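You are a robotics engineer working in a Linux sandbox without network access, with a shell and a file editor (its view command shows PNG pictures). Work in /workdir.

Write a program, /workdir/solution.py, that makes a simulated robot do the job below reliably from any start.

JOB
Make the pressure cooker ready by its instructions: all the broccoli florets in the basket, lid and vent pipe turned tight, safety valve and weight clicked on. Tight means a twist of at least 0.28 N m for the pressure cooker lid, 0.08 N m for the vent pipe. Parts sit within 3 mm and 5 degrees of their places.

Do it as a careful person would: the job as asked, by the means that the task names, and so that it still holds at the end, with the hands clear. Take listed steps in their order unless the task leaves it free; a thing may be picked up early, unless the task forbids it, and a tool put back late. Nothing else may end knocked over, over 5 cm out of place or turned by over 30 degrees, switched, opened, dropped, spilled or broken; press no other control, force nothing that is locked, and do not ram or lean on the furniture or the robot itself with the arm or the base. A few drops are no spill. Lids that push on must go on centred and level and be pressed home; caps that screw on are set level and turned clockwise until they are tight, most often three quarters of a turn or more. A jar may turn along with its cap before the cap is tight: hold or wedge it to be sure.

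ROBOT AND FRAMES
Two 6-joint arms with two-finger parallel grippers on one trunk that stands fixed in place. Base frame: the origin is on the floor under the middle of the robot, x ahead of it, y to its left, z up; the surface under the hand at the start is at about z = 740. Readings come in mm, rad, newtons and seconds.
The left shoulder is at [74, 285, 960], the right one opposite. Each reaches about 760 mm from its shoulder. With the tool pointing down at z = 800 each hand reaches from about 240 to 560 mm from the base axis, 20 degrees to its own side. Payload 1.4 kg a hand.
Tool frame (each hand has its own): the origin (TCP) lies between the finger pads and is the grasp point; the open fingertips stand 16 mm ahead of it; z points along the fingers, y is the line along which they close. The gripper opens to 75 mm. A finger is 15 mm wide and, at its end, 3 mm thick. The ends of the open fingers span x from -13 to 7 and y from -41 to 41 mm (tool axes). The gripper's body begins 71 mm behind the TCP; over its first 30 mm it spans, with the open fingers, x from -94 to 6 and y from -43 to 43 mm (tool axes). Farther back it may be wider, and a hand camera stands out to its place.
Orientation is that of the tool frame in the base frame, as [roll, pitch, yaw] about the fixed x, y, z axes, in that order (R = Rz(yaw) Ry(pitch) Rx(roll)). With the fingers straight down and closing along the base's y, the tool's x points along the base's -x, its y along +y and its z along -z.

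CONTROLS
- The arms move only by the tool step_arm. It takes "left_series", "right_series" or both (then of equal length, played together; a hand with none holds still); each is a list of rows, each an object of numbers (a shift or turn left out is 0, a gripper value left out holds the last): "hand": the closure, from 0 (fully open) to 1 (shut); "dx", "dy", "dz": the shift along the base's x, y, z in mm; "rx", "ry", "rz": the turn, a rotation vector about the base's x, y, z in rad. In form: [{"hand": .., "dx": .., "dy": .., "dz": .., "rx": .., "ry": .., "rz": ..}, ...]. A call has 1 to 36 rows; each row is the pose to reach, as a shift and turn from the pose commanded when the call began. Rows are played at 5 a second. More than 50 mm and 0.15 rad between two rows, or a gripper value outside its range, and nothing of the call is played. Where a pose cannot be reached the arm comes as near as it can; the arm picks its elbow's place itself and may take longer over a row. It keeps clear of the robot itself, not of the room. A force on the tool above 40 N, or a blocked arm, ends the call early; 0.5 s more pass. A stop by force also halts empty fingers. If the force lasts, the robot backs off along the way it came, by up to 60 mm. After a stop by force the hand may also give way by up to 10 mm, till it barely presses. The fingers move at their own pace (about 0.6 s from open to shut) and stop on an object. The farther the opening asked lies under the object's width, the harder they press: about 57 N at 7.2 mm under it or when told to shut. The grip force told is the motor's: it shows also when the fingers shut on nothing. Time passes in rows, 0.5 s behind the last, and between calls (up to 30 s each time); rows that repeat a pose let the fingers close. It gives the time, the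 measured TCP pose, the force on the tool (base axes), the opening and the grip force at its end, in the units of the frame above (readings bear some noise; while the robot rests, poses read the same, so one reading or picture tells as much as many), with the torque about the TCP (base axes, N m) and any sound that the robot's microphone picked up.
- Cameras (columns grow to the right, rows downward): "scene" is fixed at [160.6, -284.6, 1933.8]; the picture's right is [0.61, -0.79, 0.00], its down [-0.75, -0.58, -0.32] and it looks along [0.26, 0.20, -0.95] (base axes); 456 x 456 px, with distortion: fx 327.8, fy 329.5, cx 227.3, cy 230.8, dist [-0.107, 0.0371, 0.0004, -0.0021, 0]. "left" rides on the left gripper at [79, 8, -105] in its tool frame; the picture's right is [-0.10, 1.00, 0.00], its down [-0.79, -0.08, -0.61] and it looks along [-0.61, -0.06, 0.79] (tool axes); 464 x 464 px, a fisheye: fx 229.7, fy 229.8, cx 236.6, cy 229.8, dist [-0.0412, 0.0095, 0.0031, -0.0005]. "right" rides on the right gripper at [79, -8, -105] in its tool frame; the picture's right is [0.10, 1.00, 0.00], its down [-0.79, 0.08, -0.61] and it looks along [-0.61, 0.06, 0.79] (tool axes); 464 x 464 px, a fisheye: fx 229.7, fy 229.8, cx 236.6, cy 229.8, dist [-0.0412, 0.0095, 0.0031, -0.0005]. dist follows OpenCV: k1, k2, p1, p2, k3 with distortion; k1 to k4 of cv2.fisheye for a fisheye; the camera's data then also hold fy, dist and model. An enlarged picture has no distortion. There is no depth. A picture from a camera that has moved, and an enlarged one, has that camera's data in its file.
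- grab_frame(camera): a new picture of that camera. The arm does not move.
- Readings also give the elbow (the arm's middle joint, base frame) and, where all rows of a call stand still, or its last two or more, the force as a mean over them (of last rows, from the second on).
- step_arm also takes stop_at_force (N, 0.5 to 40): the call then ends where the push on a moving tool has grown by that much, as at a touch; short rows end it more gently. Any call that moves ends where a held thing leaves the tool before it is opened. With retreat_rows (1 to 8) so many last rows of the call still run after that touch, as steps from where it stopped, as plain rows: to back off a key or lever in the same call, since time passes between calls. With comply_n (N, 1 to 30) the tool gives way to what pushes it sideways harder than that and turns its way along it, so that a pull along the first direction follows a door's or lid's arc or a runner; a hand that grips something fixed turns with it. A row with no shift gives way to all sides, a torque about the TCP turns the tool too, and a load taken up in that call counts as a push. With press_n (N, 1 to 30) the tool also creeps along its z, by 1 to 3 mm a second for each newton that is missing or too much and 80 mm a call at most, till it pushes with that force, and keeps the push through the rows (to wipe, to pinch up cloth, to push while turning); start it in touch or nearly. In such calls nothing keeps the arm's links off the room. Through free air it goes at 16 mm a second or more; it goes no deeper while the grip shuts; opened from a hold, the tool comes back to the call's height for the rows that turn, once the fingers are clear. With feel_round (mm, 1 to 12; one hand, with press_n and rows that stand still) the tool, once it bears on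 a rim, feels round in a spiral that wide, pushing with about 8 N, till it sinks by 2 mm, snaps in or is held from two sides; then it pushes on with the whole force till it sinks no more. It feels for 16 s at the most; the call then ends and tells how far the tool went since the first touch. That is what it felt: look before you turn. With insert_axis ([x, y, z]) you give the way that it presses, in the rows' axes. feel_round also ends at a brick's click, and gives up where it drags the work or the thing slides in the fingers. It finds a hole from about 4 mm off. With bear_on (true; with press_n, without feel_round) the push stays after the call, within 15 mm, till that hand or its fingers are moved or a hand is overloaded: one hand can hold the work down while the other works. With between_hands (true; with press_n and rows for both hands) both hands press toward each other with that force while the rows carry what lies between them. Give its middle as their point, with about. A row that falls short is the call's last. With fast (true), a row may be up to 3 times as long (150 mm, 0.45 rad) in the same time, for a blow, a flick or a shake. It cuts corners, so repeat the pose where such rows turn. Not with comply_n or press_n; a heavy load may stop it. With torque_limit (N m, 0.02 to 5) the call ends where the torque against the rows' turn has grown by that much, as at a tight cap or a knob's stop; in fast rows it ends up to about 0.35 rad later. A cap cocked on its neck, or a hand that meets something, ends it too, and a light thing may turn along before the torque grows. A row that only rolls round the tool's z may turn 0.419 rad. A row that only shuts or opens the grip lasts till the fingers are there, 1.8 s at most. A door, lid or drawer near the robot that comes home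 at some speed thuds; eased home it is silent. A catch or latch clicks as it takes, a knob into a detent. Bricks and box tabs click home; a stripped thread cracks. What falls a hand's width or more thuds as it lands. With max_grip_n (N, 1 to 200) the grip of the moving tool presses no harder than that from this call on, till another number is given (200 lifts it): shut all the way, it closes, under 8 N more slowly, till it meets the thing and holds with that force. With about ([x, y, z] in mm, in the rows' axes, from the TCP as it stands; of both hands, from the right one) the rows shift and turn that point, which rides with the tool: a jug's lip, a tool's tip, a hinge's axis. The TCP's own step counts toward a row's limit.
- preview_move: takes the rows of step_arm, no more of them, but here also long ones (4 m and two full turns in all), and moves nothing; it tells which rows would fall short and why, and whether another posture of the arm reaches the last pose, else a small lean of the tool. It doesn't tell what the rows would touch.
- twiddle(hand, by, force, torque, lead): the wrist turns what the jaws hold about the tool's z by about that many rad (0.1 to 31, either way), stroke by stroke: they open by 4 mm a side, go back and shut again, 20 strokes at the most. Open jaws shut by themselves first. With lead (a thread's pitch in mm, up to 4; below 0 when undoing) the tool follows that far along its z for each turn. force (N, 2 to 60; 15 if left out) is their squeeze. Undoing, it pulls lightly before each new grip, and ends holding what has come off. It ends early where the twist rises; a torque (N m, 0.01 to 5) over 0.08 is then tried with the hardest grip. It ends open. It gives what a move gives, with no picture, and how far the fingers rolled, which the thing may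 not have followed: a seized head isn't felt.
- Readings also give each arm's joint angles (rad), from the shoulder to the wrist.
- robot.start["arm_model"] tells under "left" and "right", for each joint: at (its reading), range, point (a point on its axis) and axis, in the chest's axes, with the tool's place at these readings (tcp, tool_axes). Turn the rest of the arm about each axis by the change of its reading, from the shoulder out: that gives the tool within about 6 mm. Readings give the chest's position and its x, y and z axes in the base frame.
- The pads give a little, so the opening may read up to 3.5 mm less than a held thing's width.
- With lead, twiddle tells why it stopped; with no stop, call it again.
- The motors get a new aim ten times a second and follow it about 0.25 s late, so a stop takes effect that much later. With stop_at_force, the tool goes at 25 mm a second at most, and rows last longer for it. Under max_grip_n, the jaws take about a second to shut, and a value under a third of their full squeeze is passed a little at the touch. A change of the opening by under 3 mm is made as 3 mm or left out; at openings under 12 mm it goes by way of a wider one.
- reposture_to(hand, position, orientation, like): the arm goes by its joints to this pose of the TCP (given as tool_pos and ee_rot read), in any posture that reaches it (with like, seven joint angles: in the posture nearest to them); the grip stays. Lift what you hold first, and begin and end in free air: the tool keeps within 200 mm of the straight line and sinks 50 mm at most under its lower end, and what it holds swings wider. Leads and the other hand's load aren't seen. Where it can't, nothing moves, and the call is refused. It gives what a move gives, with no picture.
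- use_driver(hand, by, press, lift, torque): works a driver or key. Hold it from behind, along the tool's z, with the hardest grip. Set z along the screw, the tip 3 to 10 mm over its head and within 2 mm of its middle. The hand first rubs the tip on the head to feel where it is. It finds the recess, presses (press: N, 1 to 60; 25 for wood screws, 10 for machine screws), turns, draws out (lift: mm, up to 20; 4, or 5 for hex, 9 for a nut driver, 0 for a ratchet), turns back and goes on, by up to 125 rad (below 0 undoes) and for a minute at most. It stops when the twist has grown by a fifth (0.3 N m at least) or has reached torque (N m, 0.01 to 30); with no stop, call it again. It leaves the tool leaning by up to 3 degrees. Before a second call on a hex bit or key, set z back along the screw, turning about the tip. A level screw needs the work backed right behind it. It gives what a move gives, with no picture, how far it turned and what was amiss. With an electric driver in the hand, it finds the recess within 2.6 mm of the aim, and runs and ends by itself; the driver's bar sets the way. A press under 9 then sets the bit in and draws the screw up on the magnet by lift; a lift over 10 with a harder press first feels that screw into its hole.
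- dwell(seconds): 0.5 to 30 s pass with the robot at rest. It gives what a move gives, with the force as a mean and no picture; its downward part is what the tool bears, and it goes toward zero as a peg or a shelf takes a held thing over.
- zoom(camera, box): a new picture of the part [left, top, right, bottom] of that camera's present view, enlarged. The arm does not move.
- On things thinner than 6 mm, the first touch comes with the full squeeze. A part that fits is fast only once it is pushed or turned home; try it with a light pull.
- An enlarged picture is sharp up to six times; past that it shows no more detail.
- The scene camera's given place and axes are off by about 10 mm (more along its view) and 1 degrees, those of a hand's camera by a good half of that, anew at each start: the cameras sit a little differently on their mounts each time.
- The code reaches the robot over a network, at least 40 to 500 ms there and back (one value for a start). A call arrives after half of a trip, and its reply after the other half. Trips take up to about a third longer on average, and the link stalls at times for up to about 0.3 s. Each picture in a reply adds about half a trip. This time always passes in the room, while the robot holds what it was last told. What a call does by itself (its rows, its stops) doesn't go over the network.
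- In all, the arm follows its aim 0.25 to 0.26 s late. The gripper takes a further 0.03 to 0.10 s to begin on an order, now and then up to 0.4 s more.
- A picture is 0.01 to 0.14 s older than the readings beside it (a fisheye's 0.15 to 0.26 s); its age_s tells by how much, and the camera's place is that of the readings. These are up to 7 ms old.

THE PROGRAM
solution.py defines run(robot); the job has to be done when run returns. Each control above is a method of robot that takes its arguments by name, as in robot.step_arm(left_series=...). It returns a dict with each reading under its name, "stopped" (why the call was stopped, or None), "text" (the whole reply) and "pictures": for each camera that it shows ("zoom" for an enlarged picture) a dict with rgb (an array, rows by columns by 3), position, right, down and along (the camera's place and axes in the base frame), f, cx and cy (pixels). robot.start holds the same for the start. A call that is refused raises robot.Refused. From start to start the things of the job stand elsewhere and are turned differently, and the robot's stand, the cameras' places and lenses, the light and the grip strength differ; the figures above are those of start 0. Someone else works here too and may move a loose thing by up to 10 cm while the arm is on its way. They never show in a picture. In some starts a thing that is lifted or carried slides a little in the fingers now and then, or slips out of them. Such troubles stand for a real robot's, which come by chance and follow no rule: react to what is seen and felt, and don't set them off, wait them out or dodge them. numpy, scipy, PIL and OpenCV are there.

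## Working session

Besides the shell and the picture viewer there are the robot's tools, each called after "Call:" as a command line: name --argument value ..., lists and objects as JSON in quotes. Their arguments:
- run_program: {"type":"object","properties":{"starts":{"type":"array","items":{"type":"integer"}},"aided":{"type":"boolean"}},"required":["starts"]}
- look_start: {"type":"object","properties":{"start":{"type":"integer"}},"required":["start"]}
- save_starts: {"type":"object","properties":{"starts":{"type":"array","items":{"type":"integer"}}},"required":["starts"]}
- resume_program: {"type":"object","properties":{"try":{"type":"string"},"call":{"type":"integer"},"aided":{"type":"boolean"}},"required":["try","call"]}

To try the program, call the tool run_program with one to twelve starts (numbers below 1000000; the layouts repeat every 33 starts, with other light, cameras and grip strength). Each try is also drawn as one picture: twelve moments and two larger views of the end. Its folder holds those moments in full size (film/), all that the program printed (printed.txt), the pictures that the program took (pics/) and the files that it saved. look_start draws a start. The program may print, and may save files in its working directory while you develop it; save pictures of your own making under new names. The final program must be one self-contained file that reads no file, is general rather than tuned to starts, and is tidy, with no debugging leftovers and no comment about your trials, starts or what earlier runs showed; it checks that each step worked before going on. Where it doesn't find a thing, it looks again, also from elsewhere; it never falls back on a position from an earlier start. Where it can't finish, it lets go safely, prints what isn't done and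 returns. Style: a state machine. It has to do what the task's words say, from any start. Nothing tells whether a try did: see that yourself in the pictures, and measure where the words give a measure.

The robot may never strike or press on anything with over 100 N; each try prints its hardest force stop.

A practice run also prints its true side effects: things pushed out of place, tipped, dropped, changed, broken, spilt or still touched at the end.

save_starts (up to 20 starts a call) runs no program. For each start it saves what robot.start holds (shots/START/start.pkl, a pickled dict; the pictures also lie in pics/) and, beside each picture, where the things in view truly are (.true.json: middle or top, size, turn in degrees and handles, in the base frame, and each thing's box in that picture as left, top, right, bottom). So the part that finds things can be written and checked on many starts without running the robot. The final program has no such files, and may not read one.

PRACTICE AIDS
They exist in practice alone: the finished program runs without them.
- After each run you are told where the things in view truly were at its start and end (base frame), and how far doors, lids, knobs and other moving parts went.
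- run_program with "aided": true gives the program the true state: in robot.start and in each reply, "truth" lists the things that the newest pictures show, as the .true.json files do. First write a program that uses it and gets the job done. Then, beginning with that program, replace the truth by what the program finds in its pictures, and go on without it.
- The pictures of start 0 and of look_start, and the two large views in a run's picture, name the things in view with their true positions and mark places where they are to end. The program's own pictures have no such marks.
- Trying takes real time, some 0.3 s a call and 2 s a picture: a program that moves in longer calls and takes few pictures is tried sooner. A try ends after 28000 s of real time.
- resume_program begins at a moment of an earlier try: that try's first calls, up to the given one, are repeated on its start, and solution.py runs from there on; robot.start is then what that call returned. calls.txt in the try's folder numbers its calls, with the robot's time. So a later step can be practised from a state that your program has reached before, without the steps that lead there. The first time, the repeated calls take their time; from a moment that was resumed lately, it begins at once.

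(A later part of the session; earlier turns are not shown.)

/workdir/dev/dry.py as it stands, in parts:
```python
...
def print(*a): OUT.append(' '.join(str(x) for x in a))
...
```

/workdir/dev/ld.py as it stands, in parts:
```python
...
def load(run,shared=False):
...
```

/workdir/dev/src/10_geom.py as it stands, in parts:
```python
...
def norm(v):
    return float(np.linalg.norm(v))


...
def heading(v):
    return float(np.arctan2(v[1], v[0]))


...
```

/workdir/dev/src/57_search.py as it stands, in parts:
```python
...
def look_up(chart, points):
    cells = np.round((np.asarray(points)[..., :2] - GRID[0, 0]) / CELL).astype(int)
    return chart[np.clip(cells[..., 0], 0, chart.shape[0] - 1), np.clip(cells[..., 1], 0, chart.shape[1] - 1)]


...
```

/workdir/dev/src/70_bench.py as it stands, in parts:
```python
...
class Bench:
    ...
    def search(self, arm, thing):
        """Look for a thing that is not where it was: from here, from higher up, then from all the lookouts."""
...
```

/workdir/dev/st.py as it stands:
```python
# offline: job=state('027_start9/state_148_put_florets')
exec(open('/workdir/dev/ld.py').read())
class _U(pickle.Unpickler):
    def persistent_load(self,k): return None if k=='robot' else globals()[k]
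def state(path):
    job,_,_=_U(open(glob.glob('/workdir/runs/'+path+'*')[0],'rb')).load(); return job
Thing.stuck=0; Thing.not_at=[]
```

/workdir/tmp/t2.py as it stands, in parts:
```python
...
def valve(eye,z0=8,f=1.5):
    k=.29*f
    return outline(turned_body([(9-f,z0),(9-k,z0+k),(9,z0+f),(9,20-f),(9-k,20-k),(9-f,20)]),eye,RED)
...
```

```bash
cd /workdir && cat dev/src/57_search.py
```

```text
# ---------------------------------------------------------------- searching the table

CELL = 3.0
GRID = np.stack(np.meshgrid(np.arange(130, 1000, CELL), np.arange(-750, 870, CELL), indexing="ij"), -1)


def plan_view(view, height):
    """The picture laid onto a level plane, and where it shows that plane well."""
    points = np.dstack([GRID, np.full(GRID.shape[:2], height)])
    pixels = view.project(points)
    steep = np.linalg.norm(points - view.eye, axis=-1) < 2.6 * (view.eye[2] - height)
    return view.sample(view.sharp, pixels), view.shows(pixels) & steep


def tints(logs):
    """Red over green, green over blue, and green, as logarithms."""
    return logs @ np.array([[1, 0, 0], [-1, 1, 1], [0, -1, 0]], np.float32)


def table_tint(views):
    """The colour of the wood, which is the reddest wide surface before the robot."""
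    samples = []
    for view in views:
        image, shown = plan_view(view, TABLE)
        samples.append(tints(image[shown & (np.abs(GRID - [520, 60]) < [200, 450]).all(2)]))
    samples = np.vstack(samples)
    return np.median(samples[samples[:, 0] > np.percentile(samples[:, 0], 90) - 0.14], 0)


def circle_places(view, radius, height, count=4):
    """Where the picture shows circles of about that radius at about that height."""
    image, shown = plan_view(view, height)
    slope = cv2.Sobel(image, cv2.CV_32F, 0, 1) + 1j * cv2.Sobel(image, cv2.CV_32F, 1, 0)
    slope = (slope * slope).sum(2) / ((np.abs(slope) ** 2).sum(2) + 1.0) * shown
    steps = np.arange(-int(1.2 * radius / CELL), int(1.2 * radius / CELL) + 1) * CELL
    offsets, votes = steps[:, None] + 1j * steps, 0
    for scale in (0.93, 1.0, 1.07):
        band = np.exp(-0.5 * ((np.abs(offsets) - scale * radius) / 3) ** 2)
        kernel = band / band.sum() * np.exp(2j * np.angle(offsets))
        votes = np.maximum(votes, sum(cv2.filter2D(part(slope), -1, part(kernel), borderType=cv2.BORDER_CONSTANT)
                                      for part in (np.real, np.imag)))
    tops = (votes == ndimage.maximum_filter(votes, 15)) & (votes > 0.2)
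    return GRID[tops][np.argsort(-votes[tops])[:count]]


def coloured_right(view, frame, bands):
    """Whether circles round the thing's middle are as warm in colour, beside the table's, as they should be."""
    for radius, height, least, most in bands:
        pixels = view.project(apply(frame, circle(radius, height)))
        warmth = (tints(view.sample(view.sharp, pixels)) - view.arm.table_tint)[view.shows(pixels), :2].sum(1)
        if len(warmth) and np.mean((warmth > least) & (warmth < most)) < 0.5:
            return False
    return True


def best_cluster(votes, width):
    """Of (place, merit, ...) tuples, those around the place that has most merit near it."""
    def near(vote):
        return [other for other in votes if flat_distance(vote[0], other[0]) < width]
    return max((near(vote) for vote in votes), key=lambda group: sum(one[1] for one in group), default=[])


def round_sightings(thing, views, level, others=()):
    """Fits of a big round thing, clear of the others, that agree with each other, as (place, merit, view, fit)."""
    votes = []
    for view in views:
        for x, y in circle_places(view, thing.radius - 2, level + thing.pivot):
            if any(flat_distance((x, y), other.place) < 0.6 * (thing.radius + other.radius) for other in others):
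                continue
            found = fit(view, thing.edges, pose([x, y, level]), leeway(18, 18, 0.05), 12, thing.pivot)
            if found.seen > 0.45 and found.score > 0.48 and coloured_right(view, found.frame, thing.bands):
                merit = (found.score - 0.35) * np.exp(-0.5 * ((found.place[2] - level) / 30) ** 2)
                votes.append((found.place, merit, view, found))
    return best_cluster(votes, 55)


def hidden_by(view, things, margin=4.0):
    """The picture's pixels that those things cover."""
    return view.covered([thing.hull(margin) for thing in things if thing.frame is not None])


def blobs(view, thing, height, hidden=False):
    """Patches of the thing's colour and size, as (place at that height, pixels)."""
    blur = 0.8 if view.fisheye is not None else 2.0
    mask = thing.coloured(tints(view.logs(blur)) - view.arm.table_tint) & (view.clear > 0) & ~np.asarray(hidden)
    count, labels = cv2.connectedComponents(cv2.morphologyEx(mask.astype(np.uint8), cv2.MORPH_CLOSE, np.ones((3, 3))))
    found = []
    for label in 1 + np.flatnonzero(np.bincount(labels.ravel(), minlength=count)[1:] >= 12):
        pixels = np.argwhere(labels == label)[:, ::-1].astype(float)
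        middle = pixels.mean(0)
        ray, right, down = view.rays(middle + [[0, 0], [1, 0], [0, 1]])
        place = view.on_level(middle, height)
        area = len(pixels) * norm(np.cross(right - ray, down - ray)) * norm(place - view.eye) ** 2
        narrow, wide = np.linalg.eigvalsh(np.cov(pixels.T) + np.eye(2) / 12)
        compact = wide < 12 * narrow and len(pixels) > 7 * np.sqrt(narrow * wide)
        if ray[2] < -0.15 and compact and thing.area[0] < area < thing.area[1]:
            found.append((place, pixels))
    return found


def small_sightings(thing, views, covers, chart):
    """Places on the table where a small thing seems to be, the likeliest first."""
    votes = []
    for view in views:
        for place, _ in blobs(view, thing, TABLE + 3 + thing.pivot, hidden_by(view, covers)):
            if chart.on_table(place, -8) and norm(place - view.eye) < 750:
                votes.append((place, (350 / max(norm(place - view.eye), 250)) ** 2))
    places = []
    while votes:
        group = best_cluster(votes, 22)
        places.append(np.average([vote[0] for vote in group], 0, [vote[1] for vote in group]))
        votes = [vote for vote in votes if flat_distance(vote[0], places[-1]) > 35]
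    return places


def distance_map(mask):
    """The distance from the marked cells in mm, negative inside them."""
    if not mask.any():
        return np.full(mask.shape, 1000.0)
    return CELL * (ndimage.distance_transform_edt(~mask) - ndimage.distance_transform_edt(mask))


def look_up(chart, points):
    cells = np.round((np.asarray(points)[..., :2] - GRID[0, 0]) / CELL).astype(int)
    return chart[np.clip(cells[..., 0], 0, chart.shape[0] - 1), np.clip(cells[..., 1], 0, chart.shape[1] - 1)]


def opened(mask, cells):
    return cv2.morphologyEx(mask.astype(np.uint8), cv2.MORPH_OPEN, np.ones((cells, cells))) > 0


class Chart:
    """The table without the job's parts: its edges, the prep board, other low things and the instruction card."""

    def __init__(self, views, things, drying_place):
        layers = []
        for view in views:
            image, shown = plan_view(view, TABLE + 3)
            pixels = view.project(np.dstack([GRID, np.full(shown.shape, TABLE + 3)]))
            pixels = np.clip(np.round(pixels), 0, view.size - 1).astype(int)
            shown &= ~hidden_by(view, things, 6)[pixels[..., 1], pixels[..., 0]]
            layers.append(np.ma.array(tints(image) - view.arm.table_tint, mask=np.dstack([~shown] * 3)))
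        red, green, light = np.moveaxis(np.ma.median(np.ma.stack(layers), 0).filled(0.0), 2, 0)
        grey, yellow = red + green < -0.2, green - red + 0.25 * light > 0.21
        wood = ~grey & ~yellow
        x, y = GRID[:, 0, 0], GRID[0, :, 1]
        share = ndimage.uniform_filter1d(wood[:, (y > -300) & (y < 500)].mean(1), 3)
        self.front = x[np.flatnonzero((share < 0.35) & (x < 420)).max(initial=0)] + CELL
        near = (x > self.front + 5) & (x < self.front + 250)
        self.right = y[np.argmax(ndimage.gaussian_filter1d(np.median((red + green)[near], 0), 2, order=1) * (y < -380))]
        share = ndimage.uniform_filter1d(wood[(x > self.front + 5) & (x < self.front + 330)].mean(0), 3)
        self.left = y[np.flatnonzero((share < 0.2) & (y > 480)).min(initial=len(y) - 1)] - CELL
        self.inside = np.min([GRID[..., 0] - self.front, GRID[..., 1] - self.right, self.left - GRID[..., 1]], 0)

        board = np.zeros(wood.shape, np.uint8)
        cream = opened((red < -0.14) & (light > 0.5) & (self.inside > 0) & (GRID[..., 0] < self.front + 280), 3)
        count, labels = cv2.connectedComponents(cv2.dilate(cream.astype(np.uint8), np.ones((9, 9))))
        if count > 1:
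            cells = np.argwhere(cream & (labels == np.argmax(np.bincount(labels[cream]))))[:, ::-1]
            cv2.fillConvexPoly(board, np.round(cv2.boxPoints(cv2.minAreaRect(cells))).astype(np.int32), 1)
        self.board = distance_map(board > 0)
        other = (self.inside > 6) & (self.board > 7)
        self.card = distance_map(opened(grey & other & (GRID[..., 0] > self.front + 280), 15))
        _, labels = cv2.connectedComponents(opened(yellow & other & (red > -0.25), 4).astype(np.uint8))
        low = (labels > 0) & (np.bincount(labels.ravel())[labels] * CELL ** 2 > 800)
        self.low = distance_map(low | (np.linalg.norm(GRID - drying_place[:2], axis=2) < 100))

    def on_table(self, place, margin):
        return look_up(self.inside, place) > margin and look_up(self.card, place) > margin

    def level(self, place):
        return TABLE + 8.0 if look_up(self.board, place) < 0 else TABLE


NO_POSTS = np.zeros((0, 5))
BODY_FRONT, BODY_TOP, BODY_BERTH = 147.0, 905.0, 29.0


class Room:
    """All that a hand and its load have to keep clear of."""

    def __init__(self, chart, posts):
        self.chart, self.posts = chart, np.vstack([NO_POSTS, *posts])

    def clearance(self, centres, sizes):
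        """For each bunch of balls, with their radii and allowances, the least distance from the room."""
        height, (radii, allowances) = centres[..., 2], sizes.T

        def apart(beside, above):
            return np.hypot(np.maximum(beside, 0), np.maximum(above, 0)) + np.minimum(np.maximum(beside, above), 0)

        body = apart(centres[..., 0] - BODY_FRONT, height - BODY_TOP) - np.maximum(BODY_BERTH - radii, 0)
        least = np.minimum(height - TABLE + allowances, body)
        for x, y, inner, outer, top in self.posts:
            close = np.hypot(centres[..., 0, 0] - x, centres[..., 0, 1] - y) < outer + 320
            out = np.hypot(centres[close, :, 0] - x, centres[close, :, 1] - y)
            distance = apart(np.maximum(out - outer, inner - out), height[close] - top)
            least[close] = np.minimum(least[close], distance + allowances)
        if self.chart is not None:
            least = np.minimum(least, centres[..., 1] - self.chart.right)
            for layer, top in ((self.chart.board, 8), (self.chart.low, 12), (self.chart.card, 275)):
                least = np.minimum(least, apart(look_up(layer, centres), height - TABLE - top) + allowances)
        return np.min(least - radii, -1)
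```

```bash
cd /workdir && python3 - <<'E'
import pickle
L=pickle.load(open('runs/051_start176/log.pkl','rb'))
last=None
for i,x in enumerate(L):
    for t in x['truth'] or []:
        if 'valve' in t['name']:
            k=(t['name'],tuple(t['centre']),t['yaw'])
            if 'holder' in t['name']:
                if k!=last: print(i,x['tag'],x['call'],t)
                last=k
print([ (t['name'],t['centre'],t['size']) for t in L[3]['truth']])
E
cat > tmp/c1.py <<'E'
exec(open('/workdir/dev/st.py').read())
job=state('051_start176/state_235')
c=job.chart
for t in job.things: print(t.name, None if t.frame is None else t.place)
img=np.dstack([(c.low<0),(c.board<0),(c.card<0)]).astype(np.uint8)*255
img[c.inside<0]=90
cv2.imwrite('/workdir/tmp/a.png',cv2.resize(img[::-1,::-1],None,fx=2,fy=2,interpolation=0))
print(job.valve.place, look_up(c.low,job.valve.place))
E
python3 tmp/c1.py
```

```text
0 look_around 3 {'name': 'valve holder', 'centre': [460.0, 410.0, 744.0], 'size': [48.0, 46.0, 9.0], 'yaw': -90.0, 'tilt': 0, 'foot_top_z': [740.0, 749.0]}
27 slide_pot 70 {'name': 'valve holder', 'centre': [454.0, 421.0, 744.0], 'size': [48.0, 46.0, 9.0], 'yaw': -113.0, 'tilt': 0, 'foot_top_z': [740.0, 749.0]}
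[('pressure cooker pot', [620.0, 60.0, 797.0], [244.0, 184.0, 114.0]), ('steamer trivet', [554.0, 275.0, 752.0], [145.0, 145.0, 25.0]), ('steamer basket', [474.0, -146.0, 777.0], [146.0, 146.0, 74.0]), ('broccoli floret', [430.0, 135.0, 768.0], [46.0, 50.0, 40.0]), ('broccoli floret', [430.0, 60.0, 769.0], [46.0, 50.0, 41.0]), ('broccoli floret', [430.0, -15.0, 768.0], [46.0, 49.0, 40.0]), ('sealing ring', [653.0, -333.0, 759.0], [174.0, 174.0, 9.0]), ('pressure cooker lid', [790.0, 476.0, 769.0], [195.0, 195.0, 58.0]), ('safety valve', [513.0, 461.0, 750.0], [18.0, 18.0, 20.0]), ('vent pipe', [445.0, -260.0, 748.0], [17.0, 20.0, 32.0]), ('pressure weight', [456.0, -341.0, 756.0], [30.0, 30.0, 33.0]), ('cream prep board', [435.0, 60.0, 744.0], [210.0, 85.0, 8.0]), ('valve holder', [460.0, 410.0, 744.0], [48.0, 46.0, 9.0])]
pot [432.87 313.93 741.07]
lid [802.5  468.63 740.  ]
basket [433.03 313.39 771.76]
trivet [432.23 314.79 744.84]
ring [ 643.03 -334.03  755.  ]
vent pipe [ 435.03 -263.35  740.  ]
safety valve [516.95 452.78 740.  ]
weight [ 444.02 -338.47  740.  ]
floret [403.56 311.76 774.03]
floret [440.83 342.25 773.59]
floret [438.37 283.78 772.7 ]
[516.95 452.78 740.  ] 40.80441152620633
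```

```bash
cd /workdir && cat dev/src/50_arm.py
```

```text
# ---------------------------------------------------------------- moving one arm

class Arm:
    """One arm with its hand camera. Moves are closed on the readings, which takes out the arm's sag."""

    def __init__(self, robot, side, readings):
        self.robot, self.side, self.readings = robot, side, readings
        foot = np.add(robot.start["arm_model"][side]["point"][0], robot.start["chest position"])
        self.reach = Reach([foot[0], foot[1], robot.start["chest position"][2]])
        self.lens = robot.start["pictures"][side]
        self.mount = inverse(self.reading) @ self.camera_as_told(self.lens)
        self.errors = np.zeros(14)
        self.table_tint = np.zeros(3)
        self.held, self.hold, self.origin = None, None, None
        self.stopped, self.at_limit, self.clicks, self.failures = None, False, 0, []

    @property
    def reading(self):
        angles = self.readings[self.side + "_ee_rot"]
        return pose(self.readings[self.side + "_tool_pos"], Rotation.from_euler("xyz", angles).as_matrix())

    @property
    def tool(self):
        return self.actual(self.reading)

    def hinges(self, reading):
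        """The axes of the first eight errors: the foot's two tilts and the six joints' offsets."""
        return [(self.reach.foot, axis) for axis in np.eye(3)[:2]] + self.reach.joints(reading)

    def actual(self, reading):
        """Where the tool is when it is read there. Errors 8 to 10 shift the foot, the last three turn the camera."""
        tool = reading
        for (point, axis), error in zip(self.hinges(reading)[::-1], self.errors[7::-1]):
            tool = turned(tool, turn(error * axis), point)
        return shifted(tool, self.errors[8:11])

    def camera(self, tool):
        return tool @ pose(np.zeros(3), turn(self.errors[11:])) @ self.mount

    def as_read(self, tool):
        reading = tool
        for _ in range(3):
            reading = reading @ inverse(self.actual(reading)) @ tool
        return reading

    @property
    def opening(self):
        return self.readings[self.side + "_opening"]

    @property
    def force(self):
        return np.array(self.readings[self.side + "_wrist_force"], float)

    @staticmethod
    def camera_as_told(picture):
        axes = np.array([picture["right"], picture["down"], picture["along"]], float).T
        return pose(picture["position"], Rotation.from_matrix(axes).as_matrix())

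    def call(self, control, **arguments):
        try:
            reply = getattr(self.robot, control)(**arguments)
        except self.robot.Refused as refusal:
            raise Trouble("%s was refused: %s" % (control, refusal))
        self.readings.update({key: value for key, value in reply.items() if key.startswith(("left_", "right_"))})
        self.stopped = reply.get("stopped")
        self.clicks += len(re.findall("heard:.*(?:snap|click)", reply.get("text", "")))
        return reply

    def view(self, box=None):
        if box is None:
            picture = self.call("grab_frame", camera=self.side)["pictures"][self.side]
        else:
            picture = self.call("zoom", camera=self.side, box=[float(edge) for edge in box])["pictures"]["zoom"]
        return View(picture, self)

    def close_view(self, place, radius):
        """An enlarged picture of a ball of that radius."""
        whole = View(self.lens, self)
        half = np.clip(whole.focal[0] * radius / norm(place - whole.eye), whole.size / 12, whole.size / 3)
        middle = np.clip(whole.project(place), half, whole.size - half)
        return self.view(np.r_[middle - half, middle + half])

    def finger_view(self):
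        return self.close_view(apply(self.tool, [0, 0, 5]), 60)

    def calibrate_camera(self, views):
        """Place the camera on the hand by the fingers' outline, which stays sharp in a blend of pictures."""
        view = views[0]
        view.rgb = np.mean([one.rgb for one in views], 0)
        view.clear = np.pad(np.ones((view.size - 6,) * 2, np.uint8), 3)
        fingers = finger_edges(np.mean([one.opening for one in views]))
        shifts = [(*across, along) for across in circle(8, 0, 4)[:, :2] for along in range(-32, 33, 16)]
        fits = [fit(view, lambda eye: fingers, shifted(view.tool, view.camera[:3, :3] @ shift),
                    leeway(14, 14, 0.008, 0.008), search=10) for shift in shifts]
        found = max(fits, key=lambda one: one.score)
        if found.score > 0.5:
            self.mount = inverse(found.frame) @ view.camera
        return found.score > 0.5

    def send(self, start, path, opening=None, **options):
        """Command the steps from the start to each pose of the path."""
        rows = []
        for step in path:
            change = np.r_[step[:3, 3] - start[:3, 3], turn_vector(step[:3, :3] @ start[:3, :3].T)]
            rows.append(dict(zip(("dx", "dy", "dz", "rx", "ry", "rz"), map(float, change))))
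            if opening is not None:
                rows[-1]["hand"] = float(np.clip(1 - opening / FULL_OPENING, 0, 1))
        reply = self.call("step_arm", **{self.side + "_series": rows}, **options)
        self.at_limit = "at its end" in reply.get("text", "")
        return "out of reach" not in reply.get("text", "")

    def play(self, path, opening=None, rest=1, **options):
        """Run through the poses, five a second. True if nothing stopped the arm.

        A joint at its end is freed with a longer first step; a command that the arm cannot follow is taken back.
        """
        path = [self.as_read(step) for step in path]
        while self.at_limit and len(path) > 1 and np.less(gap(path[1], self.reading), (30, 0.12)).all():
            path.pop(0)
        path += path[-1:] * rest
        for first in range(0, len(path), 36):
            part = path[first:first + 36]
            reachable = self.send(self.reading, part, opening, **options)
            lag = gap(self.reading, part[-1])[0]
            if not self.stopped and lag > (35 if reachable else 15):
                if reachable:
                    self.send(part[-1], [blend(part[-1], self.reading, share) for share in np.linspace(0, 1, 8)])
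                self.stopped = "it fell short by %.0f mm" % lag
            if self.stopped:
                return False
        return True

    def paced(self, way, speed):
        """Poses along a way, a fifth of a second apart, with a soft start and stop, and slower at full stretch."""
        way = [blend(a, b, share) for a, b in zip(way, way[1:]) for share in np.arange(4) / 4] + way[-1:]
        _, radius, height, pitch, _, _ = self.reach.posture(np.array([self.as_read(step) for step in way]))
        bends = np.abs(np.diff(self.reach.fold(radius, height, pitch)[3]))
        steps = [gap(a, b) for a, b in zip(way, way[1:])]
        time = np.r_[0, np.cumsum([max(length / speed, 150 * bend / speed, angle / min(0.5, speed / 100))
                                   for (length, angle), bend in zip(steps, bends)])]
        count = int(np.ceil(5 * time[-1])) + 1
        weights = np.minimum(np.minimum(np.arange(count), np.arange(count)[::-1]) + 1, 2)
        places = np.interp(np.cumsum(weights) / weights.sum() * time[-1], time, np.arange(len(way)))
        return [blend(way[int(at)], way[min(int(at) + 1, len(way) - 1)], at % 1) for at in places]

    def line(self, goal, speed=80.0, **options):
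        return self.play(self.paced([self.tool, goal], speed), **options)

    def follow(self, way, speed, opening=None):
        """Go along the way. An arm that gets blocked goes some of it back."""
        if not self.play(self.paced(way, speed), opening):
            reason, apart = self.stopped, [gap(step, self.tool)[0] for step in way]
            if "blocked" in reason:
                self.failures.append(way[-1])
                back = [way[index] for index in range(np.argmin(apart))[::-1] if apart[index] < 80]
                self.play(self.paced([self.tool] + (back or way[:1]), 50.0))
            raise Trouble("the %s arm was stopped: %s" % (self.side, reason))

    def steer(self, goal, speed):
        self.follow([self.tool, goal], speed)

    def settle(self, goal, speed=60.0, within=0.8, tries=3):
        """Go straight to the goal and trim until the readings agree with it, but not against something in the way."""
        for _ in range(tries):
            self.steer(goal, speed)
            length, angle = gap(self.tool, goal)
            if length < within and angle < rad(0.8) or self.force @ unit(self.tool[:3, 3] - goal[:3, 3]) > 8:
                break

    def lower(self, goal):
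        """Sink to the goal, or until the load meets something."""
        borne = self.force[2]
        for _ in range(3):
            stopped = not self.line(goal, 10.0, stop_at_force=12)
            if stopped or self.force[2] > borne + 3 or self.tool[2, 3] < goal[2, 3] + 0.7:
                break

    def twist(self, point, angle, step, **options):
        """Turn clockwise about an upright axis through the point, that much a row. Gives the angle that was made."""
        start, before = self.tool, self.reach.posture(self.tool)
        angles = np.r_[0, 0, np.arange(step, angle + step / 2, step)]
        for first in range(0, len(angles), 35):
            if not self.play([shifted(turned(start, turn(-one * UP), point), (self.tool[2, 3] - start[2, 3]) * UP)
                              for one in angles[first:first + 35]], **options):
                break
        change = before - self.reach.posture(self.tool)
        return change[0] + change[5]

    def set_opening(self, opening, **options):
        self.play([self.tool], opening, rest=2, **options)

    def shut(self, squeeze):
        """Close the fingers with that force, until they come no further."""
        for _ in range(4):
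            before = self.opening
            self.set_opening(0.0, max_grip_n=squeeze)
            if self.readings[self.side + "_gripper_force"] > 0.6 * min(squeeze, 40) or before - self.opening < 0.5:
                break

    def sweep(self, start, goal):
        """A way that swings about the arm's foot, so that it stays within reach."""
        a, b = self.reach.posture(start), self.reach.posture(goal)
        length, angle = gap(start, goal)
        count = int(max(length / 25, max(angle, abs(b[5] - a[5])) / 0.15)) + 2
        way = []
        for share in np.linspace(0, 1, count):
            step = self.reach.tool(a + share * (b - a))
            step[2, 3] = start[2, 3] + share * (goal[2, 3] - start[2, 3])
            way.append(step)
        return way

    def drawn_in(self, tools):
        """The poses, moved toward the arm's foot as far as they need to be within reach."""
        drawn, inward = np.array(tools), unit((self.reach.foot - tools[..., :3, 3]) * [1, 1, 0])
        for _ in range(12):
            slack = self.slack(drawn)
            if np.all(slack >= 0):
                break
            drawn[..., :3, 3] += inward * np.where(slack < 0, np.minimum(1.5 - slack, 12), 0)[..., None]
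        return np.where((slack < 0)[..., None, None], tools, drawn)

    def slack(self, tools):
        """How far the poses are inside the arm's limits, which hold for the joints as they are read."""
        return self.reach.slack(tools, self.errors[5], self.errors[7])

    def slack_as_read(self, tools):
        """The same with all of the arm's errors, for poses at the very end of its reach."""
        return np.array([self.reach.slack(self.as_read(tool)) for tool in tools])

    def failures_at(self, tools):
        """For each pose, how often one much like it has come to nothing."""
        return sum((np.linalg.norm(tools[:, :3, 3] - failed[:3, 3], axis=1) < 30)
                   & (np.einsum("nij,ij->n", tools[:, :3, :3], failed[:3, :3]) > 2.9) for failed in self.failures)

    def clearance(self, room, tools, balls):
        """For each pose, how far the forearm and the balls that ride with the tool are from the room."""
        return np.minimum(room.clearance(carried(tools, balls), balls[:, 3:]),
                          room.clearance(self.reach.forearm(tools), FOREARM_BALLS))

    def route(self, goal, room, balls):
        """The lowest way up, across and down that keeps the balls clear of the room."""
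        ends, best = np.array([self.tool, goal]), (-np.inf, None)
        heights = np.arange(ends[:, 2, 3].min(), max(TABLE + 330, ends[0, 2, 3] + 1), 15.0)
        rises = np.maximum(heights - ends[:, 2, 3:], 0)
        shafts = np.array([[raised(end, rise) for rise in some] for end, some in zip(ends, rises)])
        shafts[rises > 0] = self.drawn_in(shafts[rises > 0])
        clear = self.clearance(room, shafts, balls)
        for top in range(len(heights)):
            across = np.array(self.sweep(*shafts[:, top]))
            away = np.linalg.norm(across[:, :3, 3] - ends[:, None, :3, 3], axis=2)
            needed = np.minimum(np.min(np.minimum(clear[:, :1], 18) - 2 + 0.3 * away, 0), 18)
            merit = np.minimum([np.min(self.clearance(room, across, balls) - needed),
                                clear[1, :top + 1].min() - min(clear[1, 0], 8) + 2,
                                2 * (self.slack(across[1:]).min() + 2)], 0).sum()
            if merit > best[0]:
                best = (merit, [*shafts[0, :top], *across, *shafts[1, :top][::-1]])
            if merit >= 0:
                break
        if best[0] < -1: print("   route merit", best[0], clear[:, 0], goal[:3, 3])
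        if best[0] < -14:
            self.failures.append(goal)
            raise Trouble("the %s arm finds no clear way" % self.side)
        return best[1]

    def shape(self, opening=None):
        """The balls that fill the hand and what it holds."""
        balls = hand_shape(max(self.opening, opening or 0.0))
        if self.held is None:
            return balls
        load = self.held.balls()
        load[:, :3] = apply(self.hold, load[:, :3])
        return np.vstack([balls, load])

    def landings(self, frame):
        """The frames in which the held thing may be let go so that it comes to rest in that one."""
        frames = spun(frame, self.held.symmetry)
        return frames if is_lying(frame) else frames @ self.held.tip(inverse(self.hold))

    def travel(self, goal, room, opening=None):
        self.follow(self.route(goal, room, self.shape(opening)), 170.0 if self.held is None else 120.0, opening)
        if gap(self.tool, goal)[0] > 4:
            self.settle(goal, within=3.0)
```

```bash
cd /workdir && python3 - <<'E'
import pickle,glob,re,numpy as np
for d in sorted(glob.glob('runs/0[345]*_start*')):
    if d<'runs/037': continue
    try: L=pickle.load(open(d+'/log.pkl','rb')); T=open(d+'/debug.txt').read()
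    except Exception: continue
    w=re.search(r'way \[\s*([-\d.]+)\s+([-\d.]+)',T)
    s=T.split('== slide_pot')
    if len(s)<2 or not w: continue
    p=re.findall(r'pot s\S+ v\S+ at \[\s*([-\d.]+)\s+([-\d.]+).*?d \[\s*([-\d.]+)\s+([-\d.]+)',s[1].split('== ')[0])
    if not p: continue
    way=np.array(w.groups(),float); p=np.array(p,float)
    H=[t for x in L for t in x['truth'] or [] if 'holder' in t['name']]
    B=[t for x in L for t in x['truth'] or [] if 'board' in t['name']]
    mv=lambda H:(np.round(np.linalg.norm(np.subtract(H[-1]['centre'],H[0]['centre']))),H[-1]['yaw']-H[0]['yaw']) if H else None
    print(d[5:],'from',p[0,:2].round(),'way',way,'miss',(p[-1,:2]-way).round(),'d',p[-1,2:].round(),'holder',mv(H),'board',mv(B))
E
```

```text
037_start38 from [556.  65.] way [418. 294.] miss [10. -9.] d [ 8. -4.] holder (np.float64(0.0), 0.0) board (np.float64(410.0), -8.0)
037_start4 from [530.  58.] way [382. 294.] miss [5. 3.] d [-1. -2.] holder (np.float64(0.0), 0.0) board (np.float64(0.0), 0.0)
037_start44 from [629.  62.] way [424. 300.] miss [7. 1.] d [-0.  1.] holder (np.float64(2.0), 0.0) board (np.float64(0.0), 0.0)
037_start76 from [481. 100.] way [418. 300.] miss [10. -4.] d [4. 1.] holder (np.float64(0.0), 0.0) board (np.float64(403.0), 14.0)
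038_start12 from [475.  56.] way [412. 270.] miss [2. 4.] d [-1.  2.] holder (np.float64(0.0), 0.0) board (np.float64(410.0), 0.0)
038_start13 from [610. -38.] way [412. 204.] miss [ 0. -9.] d [ 1. -3.] holder (np.float64(0.0), 0.0) board (np.float64(1.0), 0.0)
038_start14 from [559.  57.] way [412. 240.] miss [ 9. -8.] d [ 4. -1.] holder (np.float64(0.0), 0.0) board (np.float64(396.0), 4.0)
038_start15 from [684.  50.] way [424. 396.] miss [ -5. -10.] d [ 4. -0.] holder (np.float64(0.0), 0.0) board (np.float64(1.0), 0.0)
038_start16 from [476. 154.] way [412. 366.] miss [ 3. -8.] d [ 3. -0.] holder (np.float64(0.0), 0.0) board (np.float64(422.0), -5.0)
038_start17 from [468. 160.] way [412. 360.] miss [ 4. -8.] d [ 4. -2.] holder (np.float64(0.0), 0.0) board (np.float64(421.0), 7.0)
039_start18 from [591. 151.] way [412. 342.] miss [9. 3.] d [2. 3.] holder (np.float64(0.0), 0.0) board (np.float64(387.0), 5.0)
039_start19 from [ 653. -153.] way [382. 204.] miss [ 0. -8.] d [-0. -3.] holder (np.float64(0.0), 0.0) board (np.float64(2.0), 2.0)
039_start20 from [516.  16.] way [376. 246.] miss [ 1. -1.] d [ 2. -0.] holder (np.float64(0.0), 0.0) board (np.float64(419.0), -20.0)
039_start45 from [474.  54.] way [412. 264.] miss [2. 4.] d [-1.  2.] holder (np.float64(0.0), 0.0) board (np.float64(0.0), 0.0)
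039_start47 from [560.  60.] way [406. 240.] miss [ 9. -6.] d [ 4. -1.] holder (np.float64(0.0), 0.0) board (np.float64(396.0), 4.0)
039_start50 from [467. 161.] way [412. 360.] miss [ 4. -6.] d [ 3. -3.] holder (np.float64(0.0), 0.0) board (np.float64(421.0), 7.0)
043_start22 from [562.  10.] way [376. 246.] miss [  6. -10.] d [ 4. -4.] holder (np.float64(28.0), -4.0) board (np.float64(0.0), 0.0)
043_start45 from [475.  56.] way [412. 264.] miss [0. 7.] d [-2.  3.] holder (np.float64(0.0), 0.0) board (np.float64(0.0), 0.0)
043_start51 from [591. 152.] way [412. 348.] miss [6. 5.] d [2. 4.] holder (np.float64(0.0), 0.0) board (np.float64(387.0), 5.0)
043_start52 from [ 653. -150.] way [388. 204.] miss [-2. -6.] d [-2. -3.] holder (np.float64(0.0), 0.0) board (np.float64(5.0), 3.0)
043_start53 from [517.  16.] way [412. 252.] miss [-1. -1.] d [0. 1.] holder (np.float64(0.0), 0.0) board (np.float64(0.0), 0.0)
044_start42 from [574.  10.] way [418. 240.] miss [4. 4.] d [1. 0.] holder (np.float64(0.0), 0.0) board (np.float64(1.0), 0.0)
044_start43 from [481. 101.] way [418. 300.] miss [10. -2.] d [3. 0.] holder (np.float64(0.0), 0.0) board (np.float64(403.0), 14.0)
044_start45 from [474.  55.] way [412. 270.] miss [2. 4.] d [-1.  1.] holder (np.float64(0.0), 0.0) board (np.float64(410.0), 0.0)
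044_start54 from [554. 113.] way [364. 348.] miss [ 8. -0.] d [4. 0.] holder (np.float64(0.0), 0.0) board (np.float64(440.0), 4.0)
044_start78 from [454.  65.] way [412. 264.] miss [1. 3.] d [-0. -0.] holder (np.float64(0.0), 0.0) board (np.float64(410.0), 0.0)
044_start87 from [553. 112.] way [364. 348.] miss [ 7. -2.] d [ 4. -1.] holder (np.float64(4.0), -1.0) board (np.float64(440.0), 4.0)
047_start25 from [466.  64.] way [412. 264.] miss [1. 1.] d [1. 3.] holder (np.float64(0.0), 0.0) board (np.float64(425.0), 5.0)
047_start28 from [608.   7.] way [418. 222.] miss [ 2. -8.] d [ 4. -3.] holder (np.float64(0.0), 0.0) board (np.float64(411.0), 20.0)
047_start30 from [658.   8.] way [460. 252.] miss [-1. -2.] d [ 0. -2.] holder (np.float64(0.0), 0.0) board (np.float64(0.0), 0.0)
047_start35 from [633. 107.] way [412. 402.] miss [  6. -11.] d [ 5. -1.] holder (np.float64(0.0), 0.0) board (np.float64(0.0), 0.0)
047_start36 from [525. 158.] way [406. 396.] miss [ 8. -6.] d [ 5. -1.] holder (np.float64(0.0), 0.0) board (np.float64(447.0), 7.0)
047_start58 from [466.  63.] way [412. 264.] miss [-1. -1.] d [-1.  1.] holder (np.float64(0.0), 0.0) board (np.float64(425.0), 5.0)
047_start61 from [607.   6.] way [418. 222.] miss [ 2. -5.] d [ 1. -3.] holder (np.float64(0.0), 0.0) board (np.float64(411.0), 20.0)
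047_start63 from [658.  -4.] way [454. 258.] miss [ 8. -9.] d [ 3. -4.] holder (np.float64(0.0), 0.0) board (np.float64(1.0), 0.0)
051_start110 from [626.  57.] way [424. 300.] miss [ 6. -8.] d [ 3. -0.] holder (np.float64(0.0), 0.0) board (np.float64(0.0), 0.0)
051_start176 from [628.  57.] way [424. 300.] miss [ 9. 14.] d [ 4. -5.] holder (np.float64(13.0), -23.0) board (np.float64(0.0), 0.0)
051_start209 from [629.  58.] way [424. 300.] miss [12. 13.] d [ 2. -3.] holder (np.float64(9.0), -12.0) board (np.float64(0.0), 0.0)
```

```bash
cd /workdir && sed -n 55,72p runs/051_start176/calls.txt | cut -c1-260; cat > tmp/c2.py <<'E'
exec(open('/workdir/dev/st.py').read())
import pickle
for r in ('051_start176','051_start110'):
    job=state(r+'/state_05[0-9]_slide_pot')
    print(job.way.round().tolist(), np.degrees(heading(job.pot.frame[:,0])))
    print([round(float(look_up(job.chart.low,p)-80)) for p in job.way])
    print([round(float(look_up(job.chart.board,p)-80)) for p in job.way])
E
python3 tmp/c2.py
```

```text
55 97.1 s grab_frame
56 99.2 s step_arm
57 100.5 s step_arm
58 101.7 s step_arm
59 101.7 s grab_frame
60 103.4 s step_arm
61 104.7 s step_arm
62 105.8 s step_arm
63 107.2 s step_arm
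64 114.5 s step_arm
65 115.9 s step_arm
66 117.3 s step_arm
67 118.7 s step_arm
68 120.7 s step_arm
69 123.2 s step_arm
70 123.2 s grab_frame
71 127.2 s step_arm
72 127.3 s grab_frame
[[614.0, 59.0], [612.0, 77.0], [609.0, 95.0], [607.0, 112.0], [603.0, 129.0], [600.0, 146.0], [595.0, 162.0], [589.0, 177.0], [583.0, 191.0], [575.0, 204.0], [566.0, 217.0], [556.0, 228.0], [545.0, 239.0], [532.0, 249.0], [519.0, 258.0], [505.0, 266.0], [490.0, 274.0], [474.0, 281.0], [458.0, 287.0], [441.0, 294.0], [424.0, 300.0]] -86.0
[158, 170, 185, 198, 207, 190, 174, 157, 141, 127, 112, 97, 82, 69, 57, 44, 35, 25, 19, 16, 16]
[58, 58, 55, 52, 49, 46, 40, 35, 31, 26, 23, 23, 22, 22, 23, 26, 29, 37, 43, 49, 55]
[[618.0, 60.0], [616.0, 78.0], [613.0, 95.0], [610.0, 113.0], [607.0, 130.0], [603.0, 146.0], [598.0, 162.0], [592.0, 177.0], [585.0, 192.0], [577.0, 205.0], [568.0, 217.0], [557.0, 229.0], [546.0, 240.0], [533.0, 249.0], [520.0, 258.0], [506.0, 267.0], [490.0, 274.0], [474.0, 281.0], [458.0, 288.0], [441.0, 294.0], [424.0, 300.0]] 86.0
[159, 173, 187, 202, 208, 191, 175, 159, 143, 128, 113, 97, 82, 68, 56, 43, 35, 25, 19, 15, 15]
[61, 58, 55, 52, 49, 46, 40, 35, 31, 26, 23, 20, 22, 20, 22, 26, 29, 37, 43, 49, 55]
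```

```bash
cd /workdir && grep -n "def leeway" -A14 dev/src/35_fit.py | head -50; cat dev/st.py; cat dev/sub.py; cat dev/refit.py | head -40
```

```text
128:def leeway(across, up, tilt, yaw=0.01):
129-    """The inverse spread of a guess at a thing that stands on something."""
130-    return np.diag(np.array([across, across, up, tilt, tilt, yaw], float) ** -2)
131-
132-
133:def leeway_in_hand(tool, slide, swing):
134-    """The same for a thing between the fingers, which can slide along them and swing about their closing line."""
135-    axes = np.kron(np.eye(2), tool[:3, :3])
136-    return axes @ np.diag(np.array([slide, 1.2, slide, min(swing, 0.03), swing, 0.03], float) ** -2) @ axes.T
137-
138-
139-def fit(view, model, guess, information, search=0.0, height=0.0):
140-    """Fit model(eye) from a guess that has some leeway.
141-
142-    search is the width in mm over which other starting points are tried; height is that of the pivot.
143-    """
144-
145-    def probe(frame, reach):
146-        rows = model(apply(inverse(frame), view.eye))
147-        return Probe(view, rows, frame, reach, apply(frame, height * UP))
# offline: job=state('027_start9/state_148_put_florets')
exec(open('/workdir/dev/ld.py').read())
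class _U(pickle.Unpickler):
    def persistent_load(self,k): return None if k=='robot' else globals()[k]
def state(path):
    job,_,_=_U(open(glob.glob('/workdir/runs/'+path+'*')[0],'rb')).load(); return job
Thing.stuck=0; Thing.not_at=[]
def sub(f,a,b,n=1):
    p='/workdir/dev/src/'+f.removesuffix('.py')+'.py'; s=open(p).read(); assert a in s,(f,a[:60]); open(p,'w').write(s.replace(a,b,n))
def between(f,a,b,new):
    """replace from the start of a up to (not including) b"""
    p='/workdir/dev/src/'+f.removesuffix('.py')+'.py'; s=open(p).read(); i=s.index(a); j=s.index(b,i+1) if b else len(s); open(p,'w').write(s[:i]+new+s[j:])
# refit logged fits with other models: cases(name) -> (view, logged fit, truth)
from ld import *
import os
def cases(name,runs,least=0.3,near=25):
    out=[]
    for r in runs:
        L=load(r)
        for i,e in enumerate(L):
            fs=[f for f in e.get('fits',[]) if f['name']==name]
            if not fs: continue
            f=max(fs,key=lambda f:f['score'])
            ts=[t for t in e['truth'] or [] if t['name'].split()[-1]==name]
            if not ts: continue
            t=ts[0]; c=apply(f['frame'],[0,0,t['size'][2]/2])
            if norm(c-t['centre'])<near: out.append((r,i,e['v'],f,t))
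    return out
def sheet(items,cols=5,S=300):
    ims=[]
    for v,pts,label in items:
        u=v.project(pts); lo,hi=u.min(0),u.max(0); c=(lo+hi)/2; h=max(hi-lo)*.65; k=S/(2*h)
        M=np.array([[k,0,S/2-k*c[0]],[0,k,S/2-k*c[1]]]); im=bright(cv2.warpAffine(v.rgb,M,(S,S),flags=cv2.INTER_CUBIC))
        for p in u[v.shows(u)]@M[:,:2].T+M[:,2]: cv2.circle(im,(int(round(p[0])),int(round(p[1]))),1,(0,255,0),-1)
        cv2.putText(im,label,(3,13),0,.45,(255,255,0),1); ims.append(im)
    while len(ims)%cols: ims.append(0*ims[0])
    cv2.imwrite('/workdir/tmp/a.png',np.vstack([np.hstack(ims[i:i+cols]) for i in range(0,len(ims),cols)])[...,::-1])
```

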